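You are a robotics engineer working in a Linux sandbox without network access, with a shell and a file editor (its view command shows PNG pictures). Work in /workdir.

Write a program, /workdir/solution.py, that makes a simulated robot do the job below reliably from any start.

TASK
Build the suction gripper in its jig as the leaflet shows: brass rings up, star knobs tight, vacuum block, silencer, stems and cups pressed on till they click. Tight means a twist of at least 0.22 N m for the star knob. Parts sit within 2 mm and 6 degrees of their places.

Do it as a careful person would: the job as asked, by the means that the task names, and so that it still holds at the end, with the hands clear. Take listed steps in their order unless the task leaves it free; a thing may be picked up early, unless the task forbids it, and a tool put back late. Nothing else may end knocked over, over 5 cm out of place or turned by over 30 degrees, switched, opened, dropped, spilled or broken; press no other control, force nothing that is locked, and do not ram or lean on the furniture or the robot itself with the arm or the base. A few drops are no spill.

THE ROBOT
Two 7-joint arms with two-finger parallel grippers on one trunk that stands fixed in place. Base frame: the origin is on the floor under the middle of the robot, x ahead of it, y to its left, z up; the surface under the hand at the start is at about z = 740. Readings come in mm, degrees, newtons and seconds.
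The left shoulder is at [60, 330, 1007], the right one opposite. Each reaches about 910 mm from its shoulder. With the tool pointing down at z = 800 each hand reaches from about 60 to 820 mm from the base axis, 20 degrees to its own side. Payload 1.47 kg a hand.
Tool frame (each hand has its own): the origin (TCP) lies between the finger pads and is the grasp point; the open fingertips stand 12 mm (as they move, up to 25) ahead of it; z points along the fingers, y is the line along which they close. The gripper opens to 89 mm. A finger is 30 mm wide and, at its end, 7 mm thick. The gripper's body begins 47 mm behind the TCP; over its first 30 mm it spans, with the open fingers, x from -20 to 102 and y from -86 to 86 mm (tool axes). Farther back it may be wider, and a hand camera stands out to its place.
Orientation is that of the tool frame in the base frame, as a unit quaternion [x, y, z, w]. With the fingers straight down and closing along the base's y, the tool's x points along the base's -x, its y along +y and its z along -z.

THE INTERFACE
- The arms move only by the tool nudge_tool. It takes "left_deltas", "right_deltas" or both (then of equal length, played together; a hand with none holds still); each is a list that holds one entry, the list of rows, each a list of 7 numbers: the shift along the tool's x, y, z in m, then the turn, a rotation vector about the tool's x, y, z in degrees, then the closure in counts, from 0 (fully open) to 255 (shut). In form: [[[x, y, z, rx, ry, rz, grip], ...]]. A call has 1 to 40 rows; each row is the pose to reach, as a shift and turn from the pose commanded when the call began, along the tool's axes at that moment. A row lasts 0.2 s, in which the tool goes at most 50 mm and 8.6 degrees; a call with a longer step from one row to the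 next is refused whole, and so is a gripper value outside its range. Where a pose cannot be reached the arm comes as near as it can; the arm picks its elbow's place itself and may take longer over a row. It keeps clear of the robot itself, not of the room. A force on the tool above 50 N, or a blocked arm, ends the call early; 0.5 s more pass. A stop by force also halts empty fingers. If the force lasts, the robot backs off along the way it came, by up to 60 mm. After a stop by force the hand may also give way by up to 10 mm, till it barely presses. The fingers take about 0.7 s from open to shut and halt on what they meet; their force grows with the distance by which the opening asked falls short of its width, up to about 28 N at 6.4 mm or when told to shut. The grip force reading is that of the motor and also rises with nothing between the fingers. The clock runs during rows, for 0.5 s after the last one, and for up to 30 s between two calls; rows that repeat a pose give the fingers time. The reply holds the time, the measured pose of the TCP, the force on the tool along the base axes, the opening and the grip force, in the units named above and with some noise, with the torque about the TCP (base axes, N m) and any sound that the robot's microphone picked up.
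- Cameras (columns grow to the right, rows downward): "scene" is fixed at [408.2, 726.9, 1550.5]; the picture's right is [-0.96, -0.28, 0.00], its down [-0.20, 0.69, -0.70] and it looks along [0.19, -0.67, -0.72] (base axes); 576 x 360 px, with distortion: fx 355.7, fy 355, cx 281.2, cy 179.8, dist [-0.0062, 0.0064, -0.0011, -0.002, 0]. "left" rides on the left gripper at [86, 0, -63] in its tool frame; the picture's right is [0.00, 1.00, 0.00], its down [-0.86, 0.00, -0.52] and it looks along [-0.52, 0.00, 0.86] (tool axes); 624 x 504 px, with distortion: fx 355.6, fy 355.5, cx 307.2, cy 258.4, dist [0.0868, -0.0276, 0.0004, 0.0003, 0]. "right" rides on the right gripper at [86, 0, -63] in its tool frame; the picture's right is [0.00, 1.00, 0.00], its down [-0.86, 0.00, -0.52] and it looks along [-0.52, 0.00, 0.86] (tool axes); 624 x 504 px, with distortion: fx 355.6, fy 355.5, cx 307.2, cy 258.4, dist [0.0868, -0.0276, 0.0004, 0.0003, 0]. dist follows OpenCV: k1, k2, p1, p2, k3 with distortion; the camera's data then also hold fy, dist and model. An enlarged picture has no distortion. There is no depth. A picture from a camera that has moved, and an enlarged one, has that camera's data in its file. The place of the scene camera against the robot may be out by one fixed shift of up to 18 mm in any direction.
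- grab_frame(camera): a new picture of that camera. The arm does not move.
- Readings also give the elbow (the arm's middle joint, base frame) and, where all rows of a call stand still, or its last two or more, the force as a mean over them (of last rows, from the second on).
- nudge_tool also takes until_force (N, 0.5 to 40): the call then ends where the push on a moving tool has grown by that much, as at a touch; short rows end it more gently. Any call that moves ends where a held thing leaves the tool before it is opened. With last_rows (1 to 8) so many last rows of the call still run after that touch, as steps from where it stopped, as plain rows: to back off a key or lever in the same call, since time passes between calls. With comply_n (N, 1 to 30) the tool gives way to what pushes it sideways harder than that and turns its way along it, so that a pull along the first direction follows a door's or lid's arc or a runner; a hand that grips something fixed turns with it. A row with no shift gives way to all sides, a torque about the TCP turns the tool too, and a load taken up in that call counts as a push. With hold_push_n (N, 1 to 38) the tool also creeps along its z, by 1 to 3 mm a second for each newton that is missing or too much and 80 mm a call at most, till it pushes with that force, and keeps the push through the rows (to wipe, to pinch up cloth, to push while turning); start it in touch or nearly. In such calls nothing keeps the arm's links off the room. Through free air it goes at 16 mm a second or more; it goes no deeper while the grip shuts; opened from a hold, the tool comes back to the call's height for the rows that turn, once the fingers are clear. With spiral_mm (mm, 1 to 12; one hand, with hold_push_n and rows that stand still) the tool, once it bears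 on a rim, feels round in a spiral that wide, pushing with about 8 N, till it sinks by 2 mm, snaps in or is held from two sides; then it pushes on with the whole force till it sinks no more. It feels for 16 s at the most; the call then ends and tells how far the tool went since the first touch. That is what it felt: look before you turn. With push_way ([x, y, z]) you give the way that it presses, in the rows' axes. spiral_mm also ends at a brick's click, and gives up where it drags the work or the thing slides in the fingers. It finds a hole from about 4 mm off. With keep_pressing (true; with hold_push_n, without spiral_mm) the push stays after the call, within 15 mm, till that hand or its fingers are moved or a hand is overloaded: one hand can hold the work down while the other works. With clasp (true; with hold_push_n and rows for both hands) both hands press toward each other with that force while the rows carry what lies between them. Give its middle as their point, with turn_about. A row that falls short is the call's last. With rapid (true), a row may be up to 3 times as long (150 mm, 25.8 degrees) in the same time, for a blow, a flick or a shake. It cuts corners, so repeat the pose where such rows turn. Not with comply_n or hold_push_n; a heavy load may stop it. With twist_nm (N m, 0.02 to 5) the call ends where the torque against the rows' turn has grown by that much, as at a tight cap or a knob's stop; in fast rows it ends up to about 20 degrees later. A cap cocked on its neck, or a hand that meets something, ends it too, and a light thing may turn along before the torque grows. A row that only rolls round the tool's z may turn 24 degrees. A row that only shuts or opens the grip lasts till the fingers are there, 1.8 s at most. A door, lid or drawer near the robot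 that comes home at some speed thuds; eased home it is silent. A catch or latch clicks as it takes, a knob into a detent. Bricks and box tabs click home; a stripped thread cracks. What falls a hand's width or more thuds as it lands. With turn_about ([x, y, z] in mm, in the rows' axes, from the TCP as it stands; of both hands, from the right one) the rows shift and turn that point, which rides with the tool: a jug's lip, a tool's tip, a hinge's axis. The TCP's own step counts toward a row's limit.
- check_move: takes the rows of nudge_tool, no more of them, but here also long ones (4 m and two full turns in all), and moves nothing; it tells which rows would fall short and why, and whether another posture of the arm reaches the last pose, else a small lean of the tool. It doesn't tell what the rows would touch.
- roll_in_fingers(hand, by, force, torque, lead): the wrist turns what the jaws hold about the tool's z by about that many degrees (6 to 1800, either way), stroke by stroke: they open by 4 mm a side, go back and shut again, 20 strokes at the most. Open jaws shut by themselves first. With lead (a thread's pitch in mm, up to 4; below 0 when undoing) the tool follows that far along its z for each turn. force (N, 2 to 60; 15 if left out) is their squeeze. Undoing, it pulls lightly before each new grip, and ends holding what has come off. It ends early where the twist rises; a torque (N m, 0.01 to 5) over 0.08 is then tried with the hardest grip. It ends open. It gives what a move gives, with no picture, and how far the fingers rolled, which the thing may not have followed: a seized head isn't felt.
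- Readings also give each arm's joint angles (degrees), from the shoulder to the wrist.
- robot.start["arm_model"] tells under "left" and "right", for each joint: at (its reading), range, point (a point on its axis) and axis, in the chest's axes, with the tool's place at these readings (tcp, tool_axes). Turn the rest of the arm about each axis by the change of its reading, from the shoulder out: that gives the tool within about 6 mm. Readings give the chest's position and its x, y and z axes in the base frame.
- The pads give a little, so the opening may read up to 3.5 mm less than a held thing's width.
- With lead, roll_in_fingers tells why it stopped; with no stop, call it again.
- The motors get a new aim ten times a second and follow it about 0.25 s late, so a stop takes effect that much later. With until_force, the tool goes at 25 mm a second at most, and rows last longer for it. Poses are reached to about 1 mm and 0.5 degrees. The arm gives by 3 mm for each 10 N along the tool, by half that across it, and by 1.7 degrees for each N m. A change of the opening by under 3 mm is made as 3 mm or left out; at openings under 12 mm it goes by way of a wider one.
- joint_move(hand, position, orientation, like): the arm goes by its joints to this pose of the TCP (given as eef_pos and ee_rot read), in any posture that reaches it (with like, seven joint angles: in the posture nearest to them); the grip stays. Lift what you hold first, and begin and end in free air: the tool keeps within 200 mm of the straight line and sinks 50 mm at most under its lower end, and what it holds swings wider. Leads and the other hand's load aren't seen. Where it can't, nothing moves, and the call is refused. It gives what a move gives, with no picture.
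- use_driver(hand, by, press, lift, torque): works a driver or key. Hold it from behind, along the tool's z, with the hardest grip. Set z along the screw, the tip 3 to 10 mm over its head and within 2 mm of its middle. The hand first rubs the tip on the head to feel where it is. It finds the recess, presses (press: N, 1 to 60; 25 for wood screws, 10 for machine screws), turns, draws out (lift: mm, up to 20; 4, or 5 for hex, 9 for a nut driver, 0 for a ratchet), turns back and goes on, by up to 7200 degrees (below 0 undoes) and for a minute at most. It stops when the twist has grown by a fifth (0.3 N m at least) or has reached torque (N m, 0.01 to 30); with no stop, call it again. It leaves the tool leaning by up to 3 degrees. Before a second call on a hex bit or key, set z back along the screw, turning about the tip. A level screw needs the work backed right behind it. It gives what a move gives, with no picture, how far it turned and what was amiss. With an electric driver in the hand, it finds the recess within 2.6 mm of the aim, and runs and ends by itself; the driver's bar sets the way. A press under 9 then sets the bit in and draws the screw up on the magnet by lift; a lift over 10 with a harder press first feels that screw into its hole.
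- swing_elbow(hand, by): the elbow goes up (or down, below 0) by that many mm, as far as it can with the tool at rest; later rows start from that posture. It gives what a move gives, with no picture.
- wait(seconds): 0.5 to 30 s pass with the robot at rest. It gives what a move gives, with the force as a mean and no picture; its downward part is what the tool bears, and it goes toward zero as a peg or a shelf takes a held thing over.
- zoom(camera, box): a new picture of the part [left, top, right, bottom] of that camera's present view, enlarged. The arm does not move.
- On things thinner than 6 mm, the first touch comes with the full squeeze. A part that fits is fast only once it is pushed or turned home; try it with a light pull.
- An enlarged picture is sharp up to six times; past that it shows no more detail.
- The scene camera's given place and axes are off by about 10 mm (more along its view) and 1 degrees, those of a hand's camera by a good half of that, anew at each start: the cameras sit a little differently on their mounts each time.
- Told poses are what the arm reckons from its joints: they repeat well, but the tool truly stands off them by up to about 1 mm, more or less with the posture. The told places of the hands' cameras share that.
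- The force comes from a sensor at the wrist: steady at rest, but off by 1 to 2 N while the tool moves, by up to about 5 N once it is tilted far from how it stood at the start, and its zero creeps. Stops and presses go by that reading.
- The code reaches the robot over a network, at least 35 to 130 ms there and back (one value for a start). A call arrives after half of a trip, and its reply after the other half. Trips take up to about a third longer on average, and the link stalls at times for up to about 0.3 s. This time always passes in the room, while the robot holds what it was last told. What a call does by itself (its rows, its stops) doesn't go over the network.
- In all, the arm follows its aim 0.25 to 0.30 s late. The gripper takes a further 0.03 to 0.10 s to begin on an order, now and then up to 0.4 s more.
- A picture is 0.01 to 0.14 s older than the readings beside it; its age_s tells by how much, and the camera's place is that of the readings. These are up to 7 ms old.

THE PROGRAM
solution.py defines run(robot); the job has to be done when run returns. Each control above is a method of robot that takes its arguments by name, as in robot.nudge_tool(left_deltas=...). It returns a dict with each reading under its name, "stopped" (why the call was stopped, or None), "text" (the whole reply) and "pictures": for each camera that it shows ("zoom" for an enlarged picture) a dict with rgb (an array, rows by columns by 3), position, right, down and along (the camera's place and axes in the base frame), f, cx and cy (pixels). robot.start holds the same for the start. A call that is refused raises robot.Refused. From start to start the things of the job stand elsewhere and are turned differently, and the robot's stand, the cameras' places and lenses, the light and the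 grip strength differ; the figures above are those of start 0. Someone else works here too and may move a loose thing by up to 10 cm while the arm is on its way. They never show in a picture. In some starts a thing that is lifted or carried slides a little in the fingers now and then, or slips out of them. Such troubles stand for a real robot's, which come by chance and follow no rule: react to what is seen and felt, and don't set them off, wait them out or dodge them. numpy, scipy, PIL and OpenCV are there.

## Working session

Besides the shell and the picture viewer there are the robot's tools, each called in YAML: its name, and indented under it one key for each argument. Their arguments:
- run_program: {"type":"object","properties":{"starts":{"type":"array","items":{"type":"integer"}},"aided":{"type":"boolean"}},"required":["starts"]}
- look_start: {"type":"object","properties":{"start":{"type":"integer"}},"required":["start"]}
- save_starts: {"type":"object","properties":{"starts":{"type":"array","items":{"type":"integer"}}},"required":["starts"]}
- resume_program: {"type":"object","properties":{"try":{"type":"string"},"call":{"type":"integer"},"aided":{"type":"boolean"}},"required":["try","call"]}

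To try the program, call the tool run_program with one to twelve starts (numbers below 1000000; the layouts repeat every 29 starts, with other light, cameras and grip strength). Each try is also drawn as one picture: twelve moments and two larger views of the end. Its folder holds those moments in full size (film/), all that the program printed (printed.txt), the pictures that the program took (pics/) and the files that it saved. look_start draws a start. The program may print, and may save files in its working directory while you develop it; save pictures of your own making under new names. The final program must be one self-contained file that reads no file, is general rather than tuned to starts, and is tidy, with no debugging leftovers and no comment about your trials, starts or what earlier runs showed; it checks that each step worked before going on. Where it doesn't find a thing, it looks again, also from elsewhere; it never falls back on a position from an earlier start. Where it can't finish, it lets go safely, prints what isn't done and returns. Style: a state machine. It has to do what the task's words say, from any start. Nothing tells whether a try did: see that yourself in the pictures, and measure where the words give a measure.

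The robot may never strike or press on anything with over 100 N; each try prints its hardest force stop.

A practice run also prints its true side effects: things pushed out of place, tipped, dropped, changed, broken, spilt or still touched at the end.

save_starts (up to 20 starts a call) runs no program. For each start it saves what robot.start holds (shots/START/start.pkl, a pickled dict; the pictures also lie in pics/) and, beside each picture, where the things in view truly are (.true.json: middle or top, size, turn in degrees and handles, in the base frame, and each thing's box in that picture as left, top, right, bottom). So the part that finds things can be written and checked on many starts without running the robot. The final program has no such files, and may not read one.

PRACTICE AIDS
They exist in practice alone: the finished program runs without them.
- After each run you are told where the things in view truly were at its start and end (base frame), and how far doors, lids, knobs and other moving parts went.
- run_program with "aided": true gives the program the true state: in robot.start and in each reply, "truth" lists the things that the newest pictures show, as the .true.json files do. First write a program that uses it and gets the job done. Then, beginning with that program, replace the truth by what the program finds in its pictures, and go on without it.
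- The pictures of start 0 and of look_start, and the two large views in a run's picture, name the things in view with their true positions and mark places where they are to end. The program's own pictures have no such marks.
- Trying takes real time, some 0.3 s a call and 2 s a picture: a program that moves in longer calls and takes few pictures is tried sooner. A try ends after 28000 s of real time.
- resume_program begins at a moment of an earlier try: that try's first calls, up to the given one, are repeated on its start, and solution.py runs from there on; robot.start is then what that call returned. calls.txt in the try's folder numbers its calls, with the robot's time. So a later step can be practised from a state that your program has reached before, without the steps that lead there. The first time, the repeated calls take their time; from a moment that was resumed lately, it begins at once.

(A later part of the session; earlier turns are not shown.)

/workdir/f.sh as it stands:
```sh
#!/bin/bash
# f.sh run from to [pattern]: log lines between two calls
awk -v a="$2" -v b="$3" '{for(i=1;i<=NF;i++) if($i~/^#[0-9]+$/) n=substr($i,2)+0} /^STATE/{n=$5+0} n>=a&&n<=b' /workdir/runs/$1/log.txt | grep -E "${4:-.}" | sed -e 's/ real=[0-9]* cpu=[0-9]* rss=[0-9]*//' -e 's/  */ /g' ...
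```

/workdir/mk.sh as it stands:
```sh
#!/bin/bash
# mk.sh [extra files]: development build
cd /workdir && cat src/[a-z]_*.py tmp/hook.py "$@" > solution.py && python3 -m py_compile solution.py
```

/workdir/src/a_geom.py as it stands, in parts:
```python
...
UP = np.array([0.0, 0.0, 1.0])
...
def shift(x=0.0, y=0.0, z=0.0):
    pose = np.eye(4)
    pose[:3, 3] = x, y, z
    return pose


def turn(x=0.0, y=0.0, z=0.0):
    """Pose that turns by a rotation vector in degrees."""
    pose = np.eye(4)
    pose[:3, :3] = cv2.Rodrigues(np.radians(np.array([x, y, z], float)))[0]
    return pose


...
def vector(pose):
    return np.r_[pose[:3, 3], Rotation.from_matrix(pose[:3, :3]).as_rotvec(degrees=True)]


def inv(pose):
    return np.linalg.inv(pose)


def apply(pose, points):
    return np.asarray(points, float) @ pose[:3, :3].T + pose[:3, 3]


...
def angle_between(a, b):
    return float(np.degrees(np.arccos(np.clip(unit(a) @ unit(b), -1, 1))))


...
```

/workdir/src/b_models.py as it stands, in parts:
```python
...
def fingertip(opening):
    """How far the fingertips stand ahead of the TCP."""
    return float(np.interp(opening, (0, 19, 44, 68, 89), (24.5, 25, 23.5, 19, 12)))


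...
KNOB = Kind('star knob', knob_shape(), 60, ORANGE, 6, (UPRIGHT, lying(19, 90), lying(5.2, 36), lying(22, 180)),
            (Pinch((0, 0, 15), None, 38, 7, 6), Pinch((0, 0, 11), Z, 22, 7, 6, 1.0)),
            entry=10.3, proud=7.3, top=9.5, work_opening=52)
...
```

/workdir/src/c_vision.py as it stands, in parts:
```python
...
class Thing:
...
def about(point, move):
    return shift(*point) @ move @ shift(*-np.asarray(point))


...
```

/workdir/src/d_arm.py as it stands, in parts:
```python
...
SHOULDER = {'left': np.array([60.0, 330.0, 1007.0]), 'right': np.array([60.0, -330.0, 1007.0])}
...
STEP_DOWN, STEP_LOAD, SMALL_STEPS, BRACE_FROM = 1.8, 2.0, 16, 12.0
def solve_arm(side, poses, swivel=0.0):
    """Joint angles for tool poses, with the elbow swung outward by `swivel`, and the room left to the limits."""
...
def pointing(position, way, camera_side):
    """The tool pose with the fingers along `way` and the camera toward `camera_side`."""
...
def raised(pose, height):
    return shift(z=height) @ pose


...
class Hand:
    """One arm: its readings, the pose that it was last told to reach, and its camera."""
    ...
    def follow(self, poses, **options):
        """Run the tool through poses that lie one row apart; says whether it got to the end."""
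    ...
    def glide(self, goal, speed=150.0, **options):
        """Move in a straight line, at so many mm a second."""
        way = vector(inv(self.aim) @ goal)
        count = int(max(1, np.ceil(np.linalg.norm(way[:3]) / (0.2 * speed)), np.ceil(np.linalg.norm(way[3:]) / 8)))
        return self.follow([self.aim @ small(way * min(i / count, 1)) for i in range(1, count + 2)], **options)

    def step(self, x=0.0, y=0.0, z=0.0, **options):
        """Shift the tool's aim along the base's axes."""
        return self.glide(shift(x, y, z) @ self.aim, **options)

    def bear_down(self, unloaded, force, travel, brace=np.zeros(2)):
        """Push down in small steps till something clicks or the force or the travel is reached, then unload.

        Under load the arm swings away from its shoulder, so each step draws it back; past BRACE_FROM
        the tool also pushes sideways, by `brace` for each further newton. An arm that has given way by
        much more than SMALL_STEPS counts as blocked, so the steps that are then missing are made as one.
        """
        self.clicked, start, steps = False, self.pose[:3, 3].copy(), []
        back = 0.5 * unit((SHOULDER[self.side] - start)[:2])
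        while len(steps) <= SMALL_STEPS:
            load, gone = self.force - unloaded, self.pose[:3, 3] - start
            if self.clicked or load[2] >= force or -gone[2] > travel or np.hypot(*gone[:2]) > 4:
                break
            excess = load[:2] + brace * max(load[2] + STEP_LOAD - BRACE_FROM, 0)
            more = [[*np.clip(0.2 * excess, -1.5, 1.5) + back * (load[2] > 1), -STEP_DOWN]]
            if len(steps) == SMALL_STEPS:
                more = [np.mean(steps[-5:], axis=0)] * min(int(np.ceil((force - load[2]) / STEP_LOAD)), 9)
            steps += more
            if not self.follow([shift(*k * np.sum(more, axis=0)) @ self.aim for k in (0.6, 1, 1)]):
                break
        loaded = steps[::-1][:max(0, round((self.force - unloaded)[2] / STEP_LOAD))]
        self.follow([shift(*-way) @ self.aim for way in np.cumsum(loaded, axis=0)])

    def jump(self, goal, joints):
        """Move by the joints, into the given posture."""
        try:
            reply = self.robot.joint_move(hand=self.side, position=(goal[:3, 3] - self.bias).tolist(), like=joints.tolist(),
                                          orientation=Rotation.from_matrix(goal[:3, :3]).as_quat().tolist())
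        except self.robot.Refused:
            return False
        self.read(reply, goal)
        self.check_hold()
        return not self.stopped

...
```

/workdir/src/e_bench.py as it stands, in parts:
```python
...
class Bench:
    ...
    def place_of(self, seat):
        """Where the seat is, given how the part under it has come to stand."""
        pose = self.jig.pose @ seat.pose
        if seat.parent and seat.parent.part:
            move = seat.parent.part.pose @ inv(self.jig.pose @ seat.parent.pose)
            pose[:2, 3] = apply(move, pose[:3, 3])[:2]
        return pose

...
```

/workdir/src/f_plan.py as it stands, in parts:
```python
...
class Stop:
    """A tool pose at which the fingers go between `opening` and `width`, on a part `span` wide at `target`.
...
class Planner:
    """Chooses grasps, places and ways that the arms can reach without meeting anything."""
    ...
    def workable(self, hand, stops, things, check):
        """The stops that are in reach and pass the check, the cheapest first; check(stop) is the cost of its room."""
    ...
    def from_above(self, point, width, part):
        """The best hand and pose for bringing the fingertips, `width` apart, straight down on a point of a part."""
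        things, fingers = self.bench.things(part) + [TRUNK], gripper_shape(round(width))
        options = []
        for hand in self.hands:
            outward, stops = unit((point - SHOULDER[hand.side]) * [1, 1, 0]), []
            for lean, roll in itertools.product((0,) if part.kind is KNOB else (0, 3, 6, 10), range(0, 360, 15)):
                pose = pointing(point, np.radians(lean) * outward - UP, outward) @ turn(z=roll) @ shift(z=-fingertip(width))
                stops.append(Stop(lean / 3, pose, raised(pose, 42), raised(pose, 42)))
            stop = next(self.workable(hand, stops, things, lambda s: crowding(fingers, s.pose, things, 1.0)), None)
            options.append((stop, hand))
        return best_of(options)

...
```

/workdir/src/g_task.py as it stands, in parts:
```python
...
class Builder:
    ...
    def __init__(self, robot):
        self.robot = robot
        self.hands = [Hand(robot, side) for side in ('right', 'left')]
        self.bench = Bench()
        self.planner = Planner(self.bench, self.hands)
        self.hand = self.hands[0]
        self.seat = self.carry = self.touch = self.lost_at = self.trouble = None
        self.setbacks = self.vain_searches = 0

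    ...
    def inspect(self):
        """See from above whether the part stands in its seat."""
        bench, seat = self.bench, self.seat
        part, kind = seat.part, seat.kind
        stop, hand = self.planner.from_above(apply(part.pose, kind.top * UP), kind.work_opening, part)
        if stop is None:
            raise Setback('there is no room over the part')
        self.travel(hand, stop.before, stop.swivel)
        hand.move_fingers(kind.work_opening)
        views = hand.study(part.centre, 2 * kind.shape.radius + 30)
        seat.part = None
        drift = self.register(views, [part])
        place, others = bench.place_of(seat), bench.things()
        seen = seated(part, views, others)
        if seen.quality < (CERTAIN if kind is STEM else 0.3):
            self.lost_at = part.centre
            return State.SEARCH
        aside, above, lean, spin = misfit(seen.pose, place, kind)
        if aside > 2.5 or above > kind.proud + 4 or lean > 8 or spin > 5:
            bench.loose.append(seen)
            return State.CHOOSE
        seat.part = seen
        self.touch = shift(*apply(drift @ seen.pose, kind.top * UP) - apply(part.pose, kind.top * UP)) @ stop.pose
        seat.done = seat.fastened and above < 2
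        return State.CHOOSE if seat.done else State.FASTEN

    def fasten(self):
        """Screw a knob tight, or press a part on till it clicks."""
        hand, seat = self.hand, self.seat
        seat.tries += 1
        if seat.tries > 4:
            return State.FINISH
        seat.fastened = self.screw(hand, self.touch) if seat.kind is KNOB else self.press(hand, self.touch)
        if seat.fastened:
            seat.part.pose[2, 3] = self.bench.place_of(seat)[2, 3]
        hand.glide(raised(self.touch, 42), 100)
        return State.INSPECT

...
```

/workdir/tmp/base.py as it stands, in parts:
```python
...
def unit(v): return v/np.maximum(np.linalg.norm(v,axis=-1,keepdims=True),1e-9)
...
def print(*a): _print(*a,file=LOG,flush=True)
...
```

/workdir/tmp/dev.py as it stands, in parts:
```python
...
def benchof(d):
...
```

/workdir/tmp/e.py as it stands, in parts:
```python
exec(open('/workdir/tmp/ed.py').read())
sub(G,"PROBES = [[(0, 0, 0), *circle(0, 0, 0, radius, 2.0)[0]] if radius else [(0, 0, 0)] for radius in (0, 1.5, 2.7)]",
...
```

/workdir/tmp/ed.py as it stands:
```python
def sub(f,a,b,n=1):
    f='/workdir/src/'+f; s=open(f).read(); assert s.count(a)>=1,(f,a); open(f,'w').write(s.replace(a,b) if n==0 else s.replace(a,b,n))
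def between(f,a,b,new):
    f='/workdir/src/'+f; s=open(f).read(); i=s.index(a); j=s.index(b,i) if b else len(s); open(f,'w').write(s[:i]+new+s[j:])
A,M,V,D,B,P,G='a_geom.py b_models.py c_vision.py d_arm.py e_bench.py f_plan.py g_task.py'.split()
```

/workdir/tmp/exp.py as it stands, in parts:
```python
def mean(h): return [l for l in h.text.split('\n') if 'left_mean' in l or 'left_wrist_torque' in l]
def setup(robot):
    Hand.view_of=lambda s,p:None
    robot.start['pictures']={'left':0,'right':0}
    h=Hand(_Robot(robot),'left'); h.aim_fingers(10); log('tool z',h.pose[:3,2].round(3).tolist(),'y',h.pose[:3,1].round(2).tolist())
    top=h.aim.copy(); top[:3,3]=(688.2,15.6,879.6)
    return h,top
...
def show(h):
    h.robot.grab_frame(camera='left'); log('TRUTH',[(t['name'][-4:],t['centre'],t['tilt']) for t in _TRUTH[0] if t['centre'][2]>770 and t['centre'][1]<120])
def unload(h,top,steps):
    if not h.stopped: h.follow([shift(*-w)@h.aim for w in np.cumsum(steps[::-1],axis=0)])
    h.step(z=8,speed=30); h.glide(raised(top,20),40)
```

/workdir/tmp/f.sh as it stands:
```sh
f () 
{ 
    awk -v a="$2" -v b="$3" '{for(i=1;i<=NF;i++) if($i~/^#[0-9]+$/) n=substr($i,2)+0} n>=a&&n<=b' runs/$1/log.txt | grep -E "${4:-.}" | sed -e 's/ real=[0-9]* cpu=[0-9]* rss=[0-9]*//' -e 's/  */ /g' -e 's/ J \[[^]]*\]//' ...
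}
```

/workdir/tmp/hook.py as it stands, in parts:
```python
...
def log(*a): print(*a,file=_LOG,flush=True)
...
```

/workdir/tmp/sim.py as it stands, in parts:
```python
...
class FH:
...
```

```bash
cd /workdir && cat > tmp/e1.py <<'E'
exec(open('/workdir/tmp/ed.py').read())
between(D,"    def bear_down(","    def jump(",'''    def bear_down(self, unloaded, force, travel, brace=np.zeros(2)):
        """Push down in small steps till something clicks or the force or the travel is reached, then unload.

        Under load the arm swings away from its shoulder and leans, so each step draws it back and rights it;
        past BRACE_FROM the tool also pushes sideways, by `brace` for each further newton. An arm that has given
        way by much more than SMALL_STEPS counts as blocked, so the steps that are then missing are made as one.
        """
        def after(step):
            return shift(*step[:3]) @ about(apply(self.aim, fingertip(self.opening) * Z), turn(*step[3:])) @ self.aim

        self.clicked, start, steps = False, self.pose, []
        back = 0.5 * unit((SHOULDER[self.side] - start[:3, 3])[:2])
        while len(steps) <= SMALL_STEPS:
            load, gone = self.force - unloaded, (self.pose - start)[:3, 3]
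            if self.clicked or load[2] >= force or -gone[2] > travel or np.hypot(*gone[:2]) > 4:
                break
            excess = load[:2] + brace * max(load[2] + STEP_LOAD - BRACE_FROM, 0)
            more = [[*np.clip(0.2 * excess, -1.5, 1.5) + back * (load[2] > 1), -STEP_DOWN, *0.5 * vector(start @ inv(self.pose))[3:]]]
            if len(steps) == SMALL_STEPS:
                more = [np.mean(steps[-6:], axis=0)] * min(int(np.ceil((force - load[2]) / STEP_LOAD)), 7)
            steps += more
            if not self.follow([after(k * np.sum(more, axis=0)) for k in (0.6, 1, 1)]):
                break
        loaded = steps[::-1][:max(0, round((self.force - unloaded)[2] / STEP_LOAD))]
        self.follow([after(-way) for way in np.cumsum(loaded, axis=0)])

''')
between(P,"            for lean, roll in itertools.product((0,) if part.kind is KNOB","            stop = next(self.workable(hand, stops, things, lambda",'''            for leans, roll in itertools.product(LEANS, range(0, 360, 15)):
                pose, high = (pointing(point, np.radians(lean) * outward - UP, outward) @ turn(z=roll) @ shift(z=-fingertip(width))
                              for lean in leans)
                stops.append(Stop(leans[0] + leans[1] / 6, pose, raised(high, 42), raised(pose, 8)))
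''')
sub(P,"RISES = ","LEANS = ((0, 0), (0, 4), (0, 8), (2, 8), (4, 8))\nRISES = ")
sub(G,"        hand.glide(raised(self.touch, 42), 100)\n","        hand.glide(raised(self.touch, 25), 100)\n        hand.glide(self.outlook, 100)\n")
sub(G,"        self.touch = shift(*apply(drift @ seen.pose","        self.outlook = stop.before\n        self.touch = shift(*apply(drift @ seen.pose")
sub(G,"self.seat = self.carry = self.touch = self.lost_at","self.seat = self.carry = self.touch = self.outlook = self.lost_at")
E
python3 tmp/e1.py; cat > tmp/a8.py <<'E'
__name__='x'
exec(open('/workdir/tmp/sim.py').read())
import glob
f=sorted(glob.glob(f'/workdir/runs/026_start12/s*_choose.pkl'))[-1]
B=benchof(pickle.load(open(f,'rb'))['bench']); H=[FH('right'),FH('left')]; P=Planner(B,H)
for seat in B.seats[3:]:
    p=seat.part or Thing(seat.kind,raised(B.place_of(seat),seat.kind.proud))
    st,h=P.from_above(apply(p.pose,seat.kind.top*UP),seat.kind.work_opening,p)
    print(seat.kind.name,h.side,st.pose[:3,3].round(),round(st.cost,1),st.swivel,[round(angle_between(q[:3,2],-UP),1) for q in (st.pose,st.before)],solve_arm(h.side,st.pose,st.swivel))
E
python3 tmp/a8.py; cat > tmp/exp2.py <<'E'
def run(robot):
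    h,top=setup(robot)
    top=pointing((689.6,15.6,879.6),-UP,h.pose[:3,0])
    h.glide(raised(top,5),80); u=h.force
    h.glide(raised(top,-5),10,until_force=3)
    rd=Hand.read
    def read(s,r,e=None): rd(s,r,e); log('   toolz',s.pose[:3,2].round(3).tolist(),mean(s))
    Hand.read=read
    h.bear_down(u,42,14,np.array([-23/62.5,0])); h.step(z=8,speed=30); h.glide(raised(top,25)); show(h)
E
./mk.sh tmp/exp.py tmp/exp2.py
```

```text
star knob right [620.  15. 833.] 0.0 0 [0.0, 0.0] (array([[31.62, 44.88, -0.  , 73.96, -0.  , 61.17,  0.  ]]), array([41.37]))
star knob left [619. 185. 834.] 0.0 0 [0.0, 0.0] (array([[ 14.52,  28.99,   0.  , 100.42,  -0.  ,  50.59,  -0.  ]]), array([45.59]))Traceback (most recent call last):
  File "/workdir/tmp/a8.py", line 9, in <module>
    print(seat.kind.name,h.side,st.pose[:3,3].round(),round(st.cost,1),st.swivel,[round(angle_between(q[:3,2],-UP),1) for q in (st.pose,st.before)],solve_arm(h.side,st.pose,st.swivel))
                                ^^^^^^^
AttributeError: 'NoneType' object has no attribute 'pose'
```

resume_program:
  try: "026_start12"
  call: 495
  aided: true

```text
start 12: the program ran to its end; ended at 1058 s after 22 calls; force stops 0; side effects: none; picture: runs/028_start12/film.png
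truly, at the start (base frame, mm): main beam middle [517.0, 360.0, 769.0], turned -173.0 degrees; cross arm middle [513.0, 280.0, 746.0], turned 99.0 degrees; cross arm middle [807.0, 352.0, 746.0], turned 159.0 degrees; cup stem middle [545.0, -78.0, 749.0], turned 142.0 degrees; suction cup middle [486.0, -13.0, 751.0], turned 42.0 degrees; cup stem middle [539.0, -213.0, 749.0], turned 133.0 degrees; suction cup middle [503.0, 59.0, 751.0], turned 72.0 degrees; star knob middle [692.0, 379.0, 751.0], turned -111.0 degrees; cup stem middle [612.0, -276.0, 749.0], turned -107.0 degrees; suction cup middle [614.0, -105.0, 751.0], turned 49.0 degrees; cup stem middle [516.0, -351.0, 749.0], turned -124.0 degrees; suction cup middle [406.0, 84.0, 751.0], turned -128.0 degrees; star knob middle [530.0, 439.0, 751.0], turned -101.0 degrees; vacuum block middle [485.0, 135.0, 752.0], turned 136.0 degrees; silencer middle [420.0, -111.0, 748.0], turned 65.0 degrees
truly, at the end (base frame, mm): main beam middle [620.0, 100.0, 783.0], turned -91.0 degrees; cross arm middle [619.0, 15.0, 796.0], turned -90.0 degrees; cross arm middle [621.0, 185.0, 796.0], turned 90.0 degrees; cup stem middle [691.0, 185.0, 815.0], turned 78.0 degrees; suction cup middle [486.0, -13.0, 751.0], turned 42.0 degrees; cup stem middle [689.0, 15.0, 815.0], turned -102.0 degrees; star knob middle [619.0, 15.0, 813.0], turned -169.0 degrees; cup stem middle [549.0, 15.0, 815.0], turned 123.0 degrees; suction cup middle [689.0, 15.0, 842.0], turned 49.0 degrees; cup stem middle [551.0, 185.0, 815.0], turned 180.0 degrees; star knob middle [621.0, 185.0, 813.0], turned 173.0 degrees; vacuum block middle [620.0, 100.0, 802.0], turned -91.0 degrees; silencer middle [620.0, 100.0, 823.0], turned 179.0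 degrees; gripper leaflet middle [884.0, -16.0, 873.0], turned -101.0 degrees
```

```bash
cd /workdir && grep -E "toolz|bear_down|BEAR|TRUTH" runs/028_start12/log.txt | sed -e 's/  */ /g' -e 's/ J \[[^]]*\]//' -e "s/'left_//g" -e 's/err \[[^]]*\]//' | paste - - | cut -c1-210 | tail -16; sed -i 's/for seat in B.seats\[3:\]/for seat in B.seats[11:]/' tmp/a8.py; python3 tmp/a8.py
```

```text
 toolz [0.001, -0.004, -1.0] [wrist_torque: [0.1, 0.03, 0.01]']	 toolz [0.004, -0.007, -1.0] [wrist_torque: [0.1, 0.0, 0.02]']
 toolz [0.001, -0.004, -1.0] [wrist_torque: [0.11, 0.07, 0.02]']	 toolz [0.005, -0.005, -1.0] [wrist_torque: [0.12, 0.06, 0.01]']
 toolz [0.006, -0.008, -1.0] [wrist_torque: [0.13, 0.08, 0.02]']	 toolz [0.001, -0.004, -1.0] [wrist_torque: [0.11, 0.04, 0.02]']
 toolz [0.004, -0.007, -1.0] [wrist_torque: [0.13, 0.05, 0.02]']	 toolz [0.006, -0.008, -1.0] [wrist_torque: [0.15, 0.07, 0.02]']
 toolz [0.008, -0.008, -1.0] [wrist_torque: [0.14, 0.01, 0.02]']	 toolz [0.008, -0.008, -1.0] [wrist_torque: [0.08, -0.04, 0.01]']
 toolz [0.006, 0.001, -1.0] [wrist_torque: [0.09, 0.01, 0.02]']	 toolz [0.003, -0.007, -1.0] [wrist_torque: [0.1, -0.07, 0.02]']
 toolz [0.006, -0.008, -1.0] [wrist_torque: [0.13, -0.1, 0.02]']	 toolz [0.006, -0.008, -1.0] [wrist_torque: [0.13, -0.08, 0.02]']
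 toolz [0.007, -0.006, -1.0] [wrist_torque: [0.12, -0.18, 0.01]']	 toolz [0.009, -0.006, -1.0] [wrist_torque: [0.11, -0.16, 0.02]']
 toolz [-0.002, -0.001, -1.0] [wrist_torque: [0.12, 0.03, 0.02]']	 BEAR limit 42 peak 27 calls 17 clicked True
 toolz [-0.008, 0.002, -1.0] [wrist_torque: [0.15, -0.03, 0.01]']	 toolz [0.001, -0.002, -1.0] [wrist_torque: [0.11, 0.03, 0.01]']
TRUTH [('beam', [620.0, 100.0, 783.0], 0), (' arm', [619.0, 15.0, 796.0], 0), ('stem', [689.0, 15.0, 815.0], 0), ('knob', [619.0, 15.0, 813.0], 0), ('stem', [549.0, 15.0, 815.0], 0), (' cup', [689.0, 15.0, 842.
suction cup left [690.  15. 879.] 2.2 0 [0.0, 4.0] (array([[26.56, 58.48, -0.  , 42.53, -0.  , 78.99, -0.  ]]), array([5.73]))
suction cup left [689. 185. 879.] 0.0 0 [0.0, 0.0] (array([[12.95, 39.37,  0.  , 75.58, -0.  , 65.06,  0.  ]]), array([44.01]))
suction cup right [550.  14. 879.] 0.0 0 [0.0, 0.0] (array([[35.08, 29.27,  0.  , 91.89, -0.  , 58.85,  0.  ]]), array([53.85]))
suction cup left [549. 184. 879.] 0.0 0 [0.0, 0.0] (array([[ 16.61,  13.28,   0.  , 115.49,   0.  ,  51.23,  -0.  ]]), array([46.23]))
```

```bash
cd /workdir && ./f.sh 026_start20 430 445 | head -24; ./f.sh 026_start22 418 430 | head -16
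```

```text
 947.0 #430 r pick [ 471.7 -412.4 821.2] err [-0.5 -0.4 -0.3] F [ 0.1 -0.1 -0.4] op 16.0 
STATE insert t=947.0 call 430 
 948.5 #431 r drive [ 472.4 -413. 891.5] err [ 0.6 -0.1 0.3] F [ 0. -0.2 -0.1] op 16.0 
 REFUSED joint_move it found no way there; nothing moved
 950.1 #433 r drive [ 495.2 -215.9 897.9] err [-0.1 0.2 0.1] F [-0.1 0.1 -0.3] op 16.0 
 REFUSED joint_move it found no way there; nothing moved
 951.3 #435 r drive [478. -88.4 933.1] err [ 0.6 -0.3 0.2] F [ 0.2 -0.2 0. ] op 16.0 
 REFUSED joint_move it found no way there; nothing moved
 952.4 #437 r drive [445.1 -16.6 954.4] err [0.4 0. 0.8] F [ 0. -0.4 0. ] op 16.0 
 REFUSED joint_move it found no way there; nothing moved
SETBACK Setback('the arm did not get through')
STATE recover t=952.4 call 438 Setback('the arm did not get through')
STATE set_down t=952.4 call 438 
 956.1 #439 r drive [322.3 -8.1 821.5] err [ 0.4 -0.1 -0.1] F [ 0.1 0. -0.5] op 16.0 
 957.3 #440 r set_down [322. -8.6 781.2] err [ 0.1 -0.6 -0.4] F [ 0.2 0.1 -0.2] op 16.0 
 959.3 #441 r set_down [322.2 -8.1 766.3] err [ 0.3 -0.1 8.7] F [ 0.3 0. -0.3] op 16.0: TOUCH
 960.5 #442 r move_fingers [322.2 -8.1 766.3] err [0. 0. 0.] F [ 0.2 -0.2 0. ] op 32.3 
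 961.9 #443 r let_go [322.1 -7.3 821.7] err [-0.1 0.8 0.4] F [ 0.2 0. -0.1] op 32.3 
STATE choose t=961.9 call 443 
STATE pick t=961.9 call 443 cup stem l at [302. -8. 749.] q 0.00 tilt 0 w 18/30 sw 0 cost 0.8 least 1.0 -> seat [400. 35. 792.] tilt 92 op 30 sw -15 cost 1.8
 966.4 #444 r drive [ 338.9 -560.4 1111.2] err [-0.1 -0.4 -0.1] F [ 0.4 -0.1 -0.2] op 32.3 
 967.3 #445 r drive [ 338.5 -559.7 1051.6] err [-0.4 0.3 -0. ] F [ 0.2 -0.3 -0.2] op 32.3 
 932.8 #418 r pick [633.5 -55.8 821.7] err [ 0.1 -0.4 0.2] F [ 0.4 -0.3 -0.7] op 17.8 
STATE insert t=932.8 call 418 
 934.6 #419 r drive [633.2 -56.2 972. ] err [ 0.2 -0.6 0.1] F [ 0.3 -0.3 -0.7] op 17.8 
 REFUSED joint_move it found no way there; nothing moved
 937.9 #421 r drive [536.8 2.9 941. ] err [-0.2 0.4 -0.1] F [ 0. -0.6 -1.2] op 17.8 
 REFUSED joint_move it found no way there; nothing moved
 940.0 #423 r drive [500.8 59.1 978.5] err [0.5 0.2 0.3] F [-0.4 -0.3 -1.7] op 17.8 
 REFUSED joint_move it found no way there; nothing moved
 941.5 #425 r drive [ 473.3 98.9 1004.8] err [ 0.1 -0.1 -0.3] F [-0.4 -0.3 -1.1] op 17.8 
 REFUSED joint_move it found no way there; nothing moved
SETBACK Setback('the arm did not get through')
STATE recover t=941.5 call 426 Setback('the arm did not get through')
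STATE set_down t=941.5 call 426 
 944.6 #427 r drive [355. 2.4 822.3] err [0.3 0.4 0.3] F [ 0.4 -0.3 -0.8] op 17.8 
 946.1 #428 r set_down [354.4 1.8 781.6] err [-0.3 -0.2 -0.4] F [ 0. -0.4 -0.6] op 17.8 
 948.1 #429 r set_down [354.7 1.9 767.1] err [ 0. -0.1 9.1] F [ 0.3 -0.1 0.6] op 17.8: TOUCH
```

```bash
cd /workdir && ls && cat mk.sh && wc -l src/*.py && cat dg.sh f.sh && ls tries 2>/dev/null | tail -20
```

```text
__pycache__
cl.sh
dg.sh
f.sh
lg.sh
log.txt
mk.sh
old
pics
runs
shots
solution.py
src
start0
tmp
#!/bin/bash
# mk.sh [extra files]: development build
cd /workdir && cat src/[a-z]_*.py tmp/hook.py "$@" > solution.py && python3 -m py_compile solution.py
   189 src/a_geom.py
   190 src/b_models.py
   549 src/c_vision.py
   215 src/d_arm.py
   130 src/e_bench.py
   363 src/f_plan.py
   414 src/g_task.py
  2050 total
#!/bin/bash
# dg.sh runprefix : one-screen digest of each start
for d in /workdir/runs/$1*; do python3 - $d <<'P'
import sys,re
L=open(sys.argv[1]+'/log.txt').read().split('\n'); ev=[]; sink=[]; bear=[]; last=''; k=''; n=0
for l in L:
    if l.startswith('STATE'): last=l; c=re.search(r'call (\d+)',l).group(1)
    if l.startswith('STATE pick'):
        k=re.search(r'(\w+) [lr] at',l).group(1)
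        if 'SPOT' in l: ev.append(f'T:{k}@{c}')
        if 'least -1.5' in l: ev.append(f'tight:{k}@{c}')
    if l.startswith('SETBACK'): ev.append(f'[{k}@{c} {l[8:].split(chr(39))[1][:40] if chr(39) in l else l[:60]}]'.replace('a part slipped out of the fingers','DROP').replace('the fingers did not close on the part as','EMPTY'))
    if l.startswith(('CRASH','CAPPED')): ev.append(l[:200])
    if 'GONE' in l: ev.append(f'gone@{c}')
    if l.startswith('STATE search'):
        n+=1
        if n>1: ev.append(f'S@{c}')
    if l.startswith('  FOUND {') and not l.startswith('  FOUND {}'): ev.append(re.search(r'\{.*\}',l).group(0).replace("'",''))
    if l.startswith('  SINK'): sink.append(re.search(r'h (\S+)',l).group(1)+' ' if 'True' in l else 'X')
    if l.startswith('  BEAR'): bear.append(('s' if 'limit 8' in l else '')+l.split()[4]+('' if 'True' in l else '!'))
    if 'thud' in l or 'crack' in l: ev.append('heard:'+('thud' if 'thud' in l else 'crack'))
    if 'force on the tool' in l and '50' in l.split('force on the tool')[1][:30]: ev.append(f'FORCE@{c}')
print(sys.argv[1].split('/')[-1],last[6:64]); print('   ev',' '.join(ev)[:900]); print('   h',''.join(sink),'| N',' '.join(bear))
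P
done
#!/bin/bash
# f.sh run from to [pattern]: log lines between two calls
awk -v a="$2" -v b="$3" '{for(i=1;i<=NF;i++) if($i~/^#[0-9]+$/) n=substr($i,2)+0} /^STATE/{n=$5+0} n>=a&&n<=b' /workdir/runs/$1/log.txt | grep -E "${4:-.}" | sed -e 's/ real=[0-9]* cpu=[0-9]* rss=[0-9]*//' -e 's/  */ /g' -e 's/ J \[[^]]*\]//' -e 's/; the commanded pose is now the measured one//' -e 's/ stopped in row [0-9]* ([a-z]* hand)//' | cut -c1-${W:-190}
```

```bash
cd /workdir && cat src/g_task.py
```

```text
# ------------------------------------------------------------------ the job

HOVER = 22.0
PROBES = [[(0, 0, 0), *ring] for ring in ([], circle(0, 0, 0, 1.4, 1.4)[0], circle(0, 0, 0, 2.7, 1.4)[0])]
PRESS_LIMIT = 42.0
TIGHT, THREAD_PITCH = 0.3, 1.25
MOST_SETBACKS, MOST_SEARCHES, MOST_STATES = 40, 5, 400


class State(Enum):
    SURVEY = auto()
    CHOOSE = auto()
    SEARCH = auto()
    PICK = auto()
    SET_DOWN = auto()
    INSERT = auto()
    INSPECT = auto()
    FASTEN = auto()
    REVIEW = auto()
    RECOVER = auto()
    FINISH = auto()


def overhead(x, y):
    """The tool pose that has the camera looking straight down on a point of the bench."""
    return pointing((x, y, TABLE + 410), -UP, -Y) @ inv(MOUNT)


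def misfit(pose, place, kind):
    """How far a part is from a place: sideways and upward in mm, and its lean and its turn in degrees."""
    offset = pose[:3, 3] - place[:3, 3]
    spin = abs(wrap(heading(pose[:, 0]) - heading(place[:, 0]), 180)) if kind.keyed else 0.0
    return np.hypot(*offset[:2]), offset[2], angle_between(pose[:3, 2], place[:3, 2]), spin


class Builder:
    """The state machine; the method named after a state does its work and returns the next state."""

    def __init__(self, robot):
        self.robot = robot
        self.hands = [Hand(robot, side) for side in ('right', 'left')]
        self.bench = Bench()
        self.planner = Planner(self.bench, self.hands)
        self.hand = self.hands[0]
        self.seat = self.carry = self.touch = self.outlook = self.lost_at = self.trouble = None
        self.setbacks = self.vain_searches = 0

    def run(self):
        state = State.SURVEY
        for _ in range(MOST_STATES):
            if state is State.FINISH:
                break
            try:
                state = getattr(self, state.name.lower())()
            except (Setback, self.robot.Refused) as trouble:
                self.trouble, self.setbacks = trouble, self.setbacks + 1
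                state = State.RECOVER if self.setbacks < MOST_SETBACKS else State.FINISH
        self.finish()

    # -------------------------------------------------------------- getting about

    def travel(self, hand, pose, swivel=0.0):
        """Bring the hand to a pose in free air, with the other one out of its way."""
        for other in self.hands:
            if other is not hand and not other.parked:
                self.park(other)
        self.hand, hand.parked = hand, False
        self.drive(hand, pose, swivel)

    def park(self, hand):
        self.drive(hand, overhead(380, 560 * np.sign(SHOULDER[hand.side][1])), 0.0)
        hand.parked = True

    def drive(self, hand, pose, swivel):
        goal = solve_arm(hand.side, pose, swivel)[0][0]
        if np.abs(goal - hand.joints).max() < 25 and np.linalg.norm(vector(inv(hand.aim) @ pose)) < 8:
            return
        legs, refusals = self.planner.route(hand, goal), 0
        while legs:
            if hand.jump(pose if len(legs) == 1 else arm_frames(hand.side, legs[0])[0], legs[0]):
                legs.pop(0)
            elif hand.stopped or refusals == 3:
                raise Setback('the arm did not get through')
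            else:
                refusals += 1
                legs.insert(0, (hand.joints + legs[0]) / 2)

    def register(self, views, hiders=()):
        """Tie the pictures to the jig; gives the move from the bench's frame to the one that the arm now tells."""
        bench = self.bench
        drift = fit([bench.jig, *bench.built], views[:1], (1.5, 1.5, 1.5, 0.25, 0.25, 0.25), 3.0, [*hiders, *bench.loose])
        for view in views:
            view.rebase(inv(drift))
        hiders = [Thing(t.kind, inv(drift) @ t.pose) for t in hiders]
        if bench.built:
            move = fit(bench.built, views, (1.0, 1.0, 0.001, 0.001, 0.001, 0.4), 2.5, [bench.jig, *hiders])
            for part in bench.built:
                part.pose = move @ part.pose
        return drift

    # -------------------------------------------------------------- finding things

    def find_jig(self):
        views = [hand.first_view for hand in self.hands]
        for point in ((550, 0), (550, -200), (450, 200), None):
            found = [jig for view in views for jig in search(JIG, UPRIGHT, [view], [], lambda p: p[:, 0] > 200, tries=2)]
            jig = max(found, key=lambda t: t.quality, default=None)
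            if jig and jig.quality > 0.3:
                return jig
            if point:
                self.travel(self.hand, overhead(*point))
                views = [self.hand.look()]
        raise Setback('the jig is not to be seen')

    def survey(self):
        """Calibrate both cameras on the jig, and map the bench from above."""
        bench, wide, overheads = self.bench, [], []
        bench.jig, places = self.find_jig(), []
        middle = bench.jig.pose[:3, 3]
        for hand in self.hands:
            outward, side = unit((middle - SHOULDER[hand.side]) * [1, 1, 0]), np.sign(SHOULDER[hand.side][1])
            way, views = unit(0.27 * outward - UP), []
            for roll in (-135, -45, 45, 135):
                self.travel(hand, pointing(middle - 245 * way, way, outward) @ turn(z=roll))
                views.append(hand.look())
            for y in middle[1] + side * np.array([10, 225, 435]):
                self.travel(hand, overhead(middle[0] + 10, y))
                views.append(hand.look())
                overheads += [views[-1], *(hand.zoom(views[-1], (middle[0] + x, y, TABLE), 320) for x in (-100, 130))]
            hand.camera.correction = np.eye(4)
            places.append(calibrate(hand.camera, views[:5], bench.jig))
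            if places[-1].quality < 0.6:
                raise Setback('the camera could not be calibrated on the jig')
            wide += views
        bench.jig.pose = places[0].pose @ small(vector(inv(places[0].pose) @ places[1].pose) / 2)
        bench.map_out(wide)
        bench.find(overheads)
        return State.SEARCH

    def search(self):
        """Look for the missing parts: around the place where one was lost, and then all over the bench."""
        bench = self.bench
        start = bench.jig.centre if self.lost_at is None else self.lost_at
        points = grid(np.linspace(bench.mat[0, 0] + 100, bench.mat[1, 0] + 40, 3), np.linspace(*bench.mat[:, 1] + (20, -20), 5), [TABLE])
        points = [start * [1, 1, 0] + TABLE * UP] * 2 + sorted(points, key=lambda p: np.linalg.norm(p - start))
        used = []
        for i, point in enumerate(points):
            if not any(map(bench.missing, PARTS)):
                break
            stop, hand = self.planner.viewpoint(point, 360, used if i < 2 or self.vain_searches else ())
            if stop:
                self.travel(hand, stop.pose, stop.swivel)
                views = hand.study(point, 300)
                used = [-views[0].pose[:3, 2]]
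                bench.confirm(views[1:], point, 200)
                for kind in filter(bench.missing, PARTS):
                    self.follow_up(hand, views, kind)
        self.lost_at = None
        return State.CHOOSE

    def follow_up(self, hand, views, kind):
        """Enlarge the places where the pictures may show a missing part, and take in those that do."""
        bench, checked = self.bench, []
        for suspect in bench.suspects(kind, views, 4):
            point, radius = suspect.centre, kind.shape.radius
            if len(checked) < 4 and bench.is_new(suspect) and all(np.linalg.norm(point - p) > radius for p in checked):
                checked.append(point)
                close = hand.zoom(views[0], point, 2 * radius + 30)
                best = max([locate(suspect, [close], bench.things()), *bench.suspects(kind, [close], 1)], key=lambda t: t.quality)
                if best.quality > CERTAIN and bench.is_new(best):
                    bench.loose.append(best)

    def choose(self):
        """Take up the next step of the leaflet."""
        bench = self.bench
        self.seat = seat = next((seat for seat in bench.seats if not seat.done), None)
        if seat is None:
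            return State.REVIEW
        if seat.part:
            return State.INSPECT
        if self.vain_searches > MOST_SEARCHES:
            return State.FINISH
        if not any(part.kind is seat.kind for part in bench.loose):
            self.vain_searches += 1
            return State.SEARCH
        self.carry = (seat.kind is ARM and self.planner.clearing()) or self.planner.next_carry(seat)
        if self.carry:
            return State.PICK
        self.lost_at = next(part.centre for part in bench.loose if part.kind is seat.kind)
        bench.loose = [part for part in bench.loose if part.kind is not seat.kind]
        self.vain_searches += 1
        return State.SEARCH

    # -------------------------------------------------------------- carrying

    def pick(self):
        """Look at the part from close by, take it and lift it."""
        bench, hand, part, take = self.bench, self.carry.hand, self.carry.part, self.carry.take
        self.touch, self.lost_at = take.pose, part.centre
        self.travel(hand, take.before, take.swivel)
        hand.move_fingers(take.opening)
        bench.confirm(hand.study(part.centre, 2 * part.shape.radius + 40), part.centre, 90)
        if part not in bench.loose:
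            return State.SEARCH
        move = part.pose @ inv(take.target)
        pose = move @ take.pose
        if np.linalg.norm(vector(inv(take.pose) @ pose)) > 8 or not self.planner.still_free(take, pose, part):
            return State.CHOOSE
        hand.glide(pose @ shift(z=-55), 100)
        hand.glide(pose, 25, until_force=7)
        if np.linalg.norm(hand.pose[:3, 3] - pose[:3, 3]) > 2.5:
            bench.loose.remove(part)
            raise Setback('the fingers met something on their way to the part')
        hand.move_fingers(part.kind.grip_opening)
        bench.loose.remove(part)
        if not take.width - 3.5 < hand.opening < take.width + 2.5:
            raise Setback('the fingers did not close on the part as they should')
        slack = vector(inv(hand.pose) @ pose)
        hand.held = Held(part.kind, shift(slack[0], 0, slack[2]) @ inv(pose) @ part.pose, part.kind.grip_opening + 1.2)
        self.lost_at = None
        hand.step(*(take.after - take.pose)[:3, 3], speed=80)
        return State.INSERT if self.carry.seat else State.SET_DOWN

    def regard_held(self, hand, views):
        """Measure how the part now sits between the fingers."""
        held, tool = hand.held, views[0].tool
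        squash = np.diag([1, min(1, hand.opening / CUP.pinches[0].width) if held.kind is CUP else 1, 1, 1])
        part = Thing(held.kind, tool @ squash @ held.offset)
        seen = in_fingers(part, views)
        if seen.quality < 0.35:
            raise Setback('the part does not sit in the fingers as it should')
        held.offset = inv(tool) @ seen.pose @ inv(part.pose) @ tool @ held.offset

    def tool_for(self, hand, place):
        """The tool pose nearest to the present one that has the held part at a place, or an equal one."""
        now = hand.aim @ hand.held.offset
        spin = vector(inv(place) @ now)[5]
        return place @ turn(z=180 * round(spin / 180) if hand.held.kind.keyed else spin) @ inv(hand.held.offset)

    def let_go(self, hand, opening):
        hand.held = None
        hand.move_fingers(opening)
        hand.step(z=LIFT, speed=100)

    def set_down(self):
        """Lay the held part on a free spot."""
        hand, leave = self.hand, self.carry.leave
        self.touch, kind = leave.pose, hand.held.kind
        self.travel(hand, leave.before, leave.swivel)
        hand.glide(raised(leave.pose, 15), 100)
        hand.glide(raised(leave.pose, -9), 15, until_force=3)
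        part = Thing(kind, leave.target)
        part.pose = raised(part.pose, -headroom(kind.shape, part.pose) * (headroom(kind.shape, part.pose) > 3))
        self.let_go(hand, leave.opening)
        self.bench.loose.append(part)
        return State.CHOOSE

    def line_up(self, hand, seat):
        """The tool pose that brings the held part into its seat, from a look at both."""
        bench, kind = self.bench, seat.kind
        part = Thing(kind, hand.pose @ hand.held.offset)
        mouth = bench.place_of(seat)[:3, 3] + kind.entry * UP
        views = hand.study((mouth + part.centre) / 2, 2 * min(kind.shape.radius, 60) + 45)
        self.regard_held(hand, views)
        drift = self.register(views, [Thing(kind, hand.pose @ hand.held.offset)])
        if not bench.verify(views[0], (BEAM, ARM), [Thing(kind, views[0].tool @ hand.held.offset)]):
            raise Setback('a part has left its seat')
        if seat.parent:
            parent, lean = seat.parent.part, 1.5 if seat.parent.kind is STEM else 0.001
            hiders = [Thing(kind, views[0].tool @ hand.held.offset), *bench.things(parent)]
            parent.pose = fit([parent], views, (0.7, 0.7, 0.001, lean, lean, 0.3), 1.5, hiders) @ parent.pose
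        return self.tool_for(hand, drift @ raised(bench.place_of(seat), kind.proud))

    def insert(self):
        """Lower the held part into its seat, by eye and then by feel, and let it go."""
        hand, seat, leave = self.hand, self.seat, self.carry.leave
        self.touch, goal, depth = leave.pose, leave.pose, seat.kind.entry - seat.kind.proud
        self.travel(hand, leave.before, leave.swivel)
        hand.clicked = False
        for probes in PROBES:
            for _ in range(3):
                hand.glide(raised(goal, depth + HOVER), 80)
                goal, before = self.line_up(hand, seat), goal
                if np.linalg.norm(vector(inv(before) @ goal)) < 4:
                    break
            if any(self.sinks_in(hand, shift(*probe) @ goal, depth) for probe in probes):
                seat.part = Thing(seat.kind, raised(self.bench.place_of(seat), seat.kind.proud))
                seat.fastened = hand.clicked or not seat.kind.proud
                self.let_go(hand, leave.opening)
                return State.INSPECT
        raise Setback('the part does not go into its seat')

    @staticmethod
    def sinks_in(hand, goal, depth):
        """Lower the held part from `depth` over the goal till it touches; one that stays out is lifted again."""
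        hand.glide(raised(goal, depth + 3), 60)
        unloaded = hand.force
        hand.glide(raised(goal, -1.5), 12, until_force=4)
        if 1.7 < (hand.pose - goal)[2, 3] < depth - 3:
            hand.bear_down(unloaded, 8, (hand.pose - goal)[2, 3])
        if (hand.pose - goal)[2, 3] < min(depth / 2 + 0.2, 4):
            return True
        hand.glide(raised(goal, depth + 3), 30)
        return False

    # -------------------------------------------------------------- fastening and checking

    def inspect(self):
        """See from above whether the part stands in its seat."""
        bench, seat = self.bench, self.seat
        part, kind = seat.part, seat.kind
        stop, hand = self.planner.from_above(apply(part.pose, kind.top * UP), kind.work_opening, part)
        if stop is None:
            raise Setback('there is no room over the part')
        self.travel(hand, stop.before, stop.swivel)
        hand.move_fingers(kind.work_opening)
        views = hand.study(part.centre, 2 * kind.shape.radius + 30)
        seat.part = None
        drift = self.register(views, [part])
        place, others = bench.place_of(seat), bench.things()
        seen = seated(part, views, others)
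        if seen.quality < (CERTAIN if kind is STEM else 0.3):
            self.lost_at = part.centre
            return State.SEARCH
        aside, above, lean, spin = misfit(seen.pose, place, kind)
        if aside > 2.5 or above > kind.proud + 4 or lean > 8 or spin > 5:
            bench.loose.append(seen)
            return State.CHOOSE
        seat.part = seen
        self.outlook = stop.before
        self.touch = shift(*apply(drift @ seen.pose, kind.top * UP) - apply(part.pose, kind.top * UP)) @ stop.pose
        seat.done = seat.fastened and above < 2
        return State.CHOOSE if seat.done else State.FASTEN

    def fasten(self):
        """Screw a knob tight, or press a part on till it clicks."""
        hand, seat = self.hand, self.seat
        seat.tries += 1
        if seat.tries > 4:
            return State.FINISH
        seat.fastened = self.screw(hand, self.touch) if seat.kind is KNOB else self.press(hand, self.touch)
        if seat.fastened:
            seat.part.pose[2, 3] = self.bench.place_of(seat)[2, 3]
        hand.glide(raised(self.touch, 25), 100)
        hand.glide(self.outlook, 100)
        return State.INSPECT

    def screw(self, hand, pose):
        hand.glide(raised(pose, 20), 100)
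        if not hand.glide(pose, 25, until_force=7):
            raise Setback('the fingers met something on their way to the knob')
        for _ in range(6):
            hand.read(self.robot.roll_in_fingers(hand=hand.side, by=720, force=30, torque=TIGHT, lead=THREAD_PITCH))
            hand.aim_fingers(hand.opening)
            if 'rose to the torque' in hand.text:
                return True
            height = max(hand.pose[2, 3], pose[2, 3] - KNOB.proud - 1)
            hand.glide(pointing((*pose[:2, 3], height), -UP, hand.pose[:3, 0]))
        return False

    def press(self, hand, pose):
        hand.glide(raised(pose, 5), 80)
        unloaded = hand.force
        hand.glide(raised(pose, -5), 10, until_force=3)
        hand.bear_down(unloaded, PRESS_LIMIT, 14, self.bench.brace_for(self.seat))
        hand.step(z=8, speed=30)
        return hand.clicked

    def review(self):
        """Look the finished gripper over; a part that no longer shows in its seat is taken up again."""
        bench = self.bench
        stop, hand = self.planner.viewpoint(bench.jig.centre + 50 * UP, 330)
        self.travel(hand, stop.pose, stop.swivel)
        views = hand.study(bench.jig.centre + 50 * UP, 240)
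        self.register(views)
        return State.FINISH if bench.verify(views[1], PARTS) else State.CHOOSE

    # -------------------------------------------------------------- when something goes wrong

    def recover(self):
        """Get the hand free and empty, and go on from what the cameras then show."""
        hand, bench = self.hand, self.bench
        if self.touch is not None and not isinstance(self.trouble, Dropped):
            self.planner.failed.append(self.touch)
        self.touch = None
        if isinstance(self.trouble, Dropped) and hand.held:
            self.lost_at, hand.held = apply(hand.pose @ hand.held.offset, hand.held.kind.shape.centre), None
        if not hand.held:
            hand.move_fingers(min(hand.opening + 12, FULL_OPENING))
        if hand.pose[2, 3] < TABLE + 180:
            hand.step(z=40, speed=60)
        if hand.held:
            self.carry = self.planner.unloading(hand)
            return State.SET_DOWN if self.carry else State.FINISH
        return State.SURVEY if bench.mat is None else State.SEARCH

    def finish(self):
        """Let go safely, draw back and tell what is left undone."""
        for hand in self.hands:
            try:
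                if hand.held:
                    hand.glide(shift(z=TABLE + 25 - hand.pose[2, 3]) @ hand.aim, 25, until_force=4)
                    self.let_go(hand, FULL_OPENING)
                self.park(hand)
            except (Setback, self.robot.Refused) as trouble:
                print(f'The {hand.side} hand could not draw back: {trouble}')
        undone = [seat.kind.name for seat in self.bench.seats if not seat.done]
        print('Not done: ' + ', '.join(undone) if undone else 'The suction gripper is built.')


def run(robot):
    Builder(robot).run()
```

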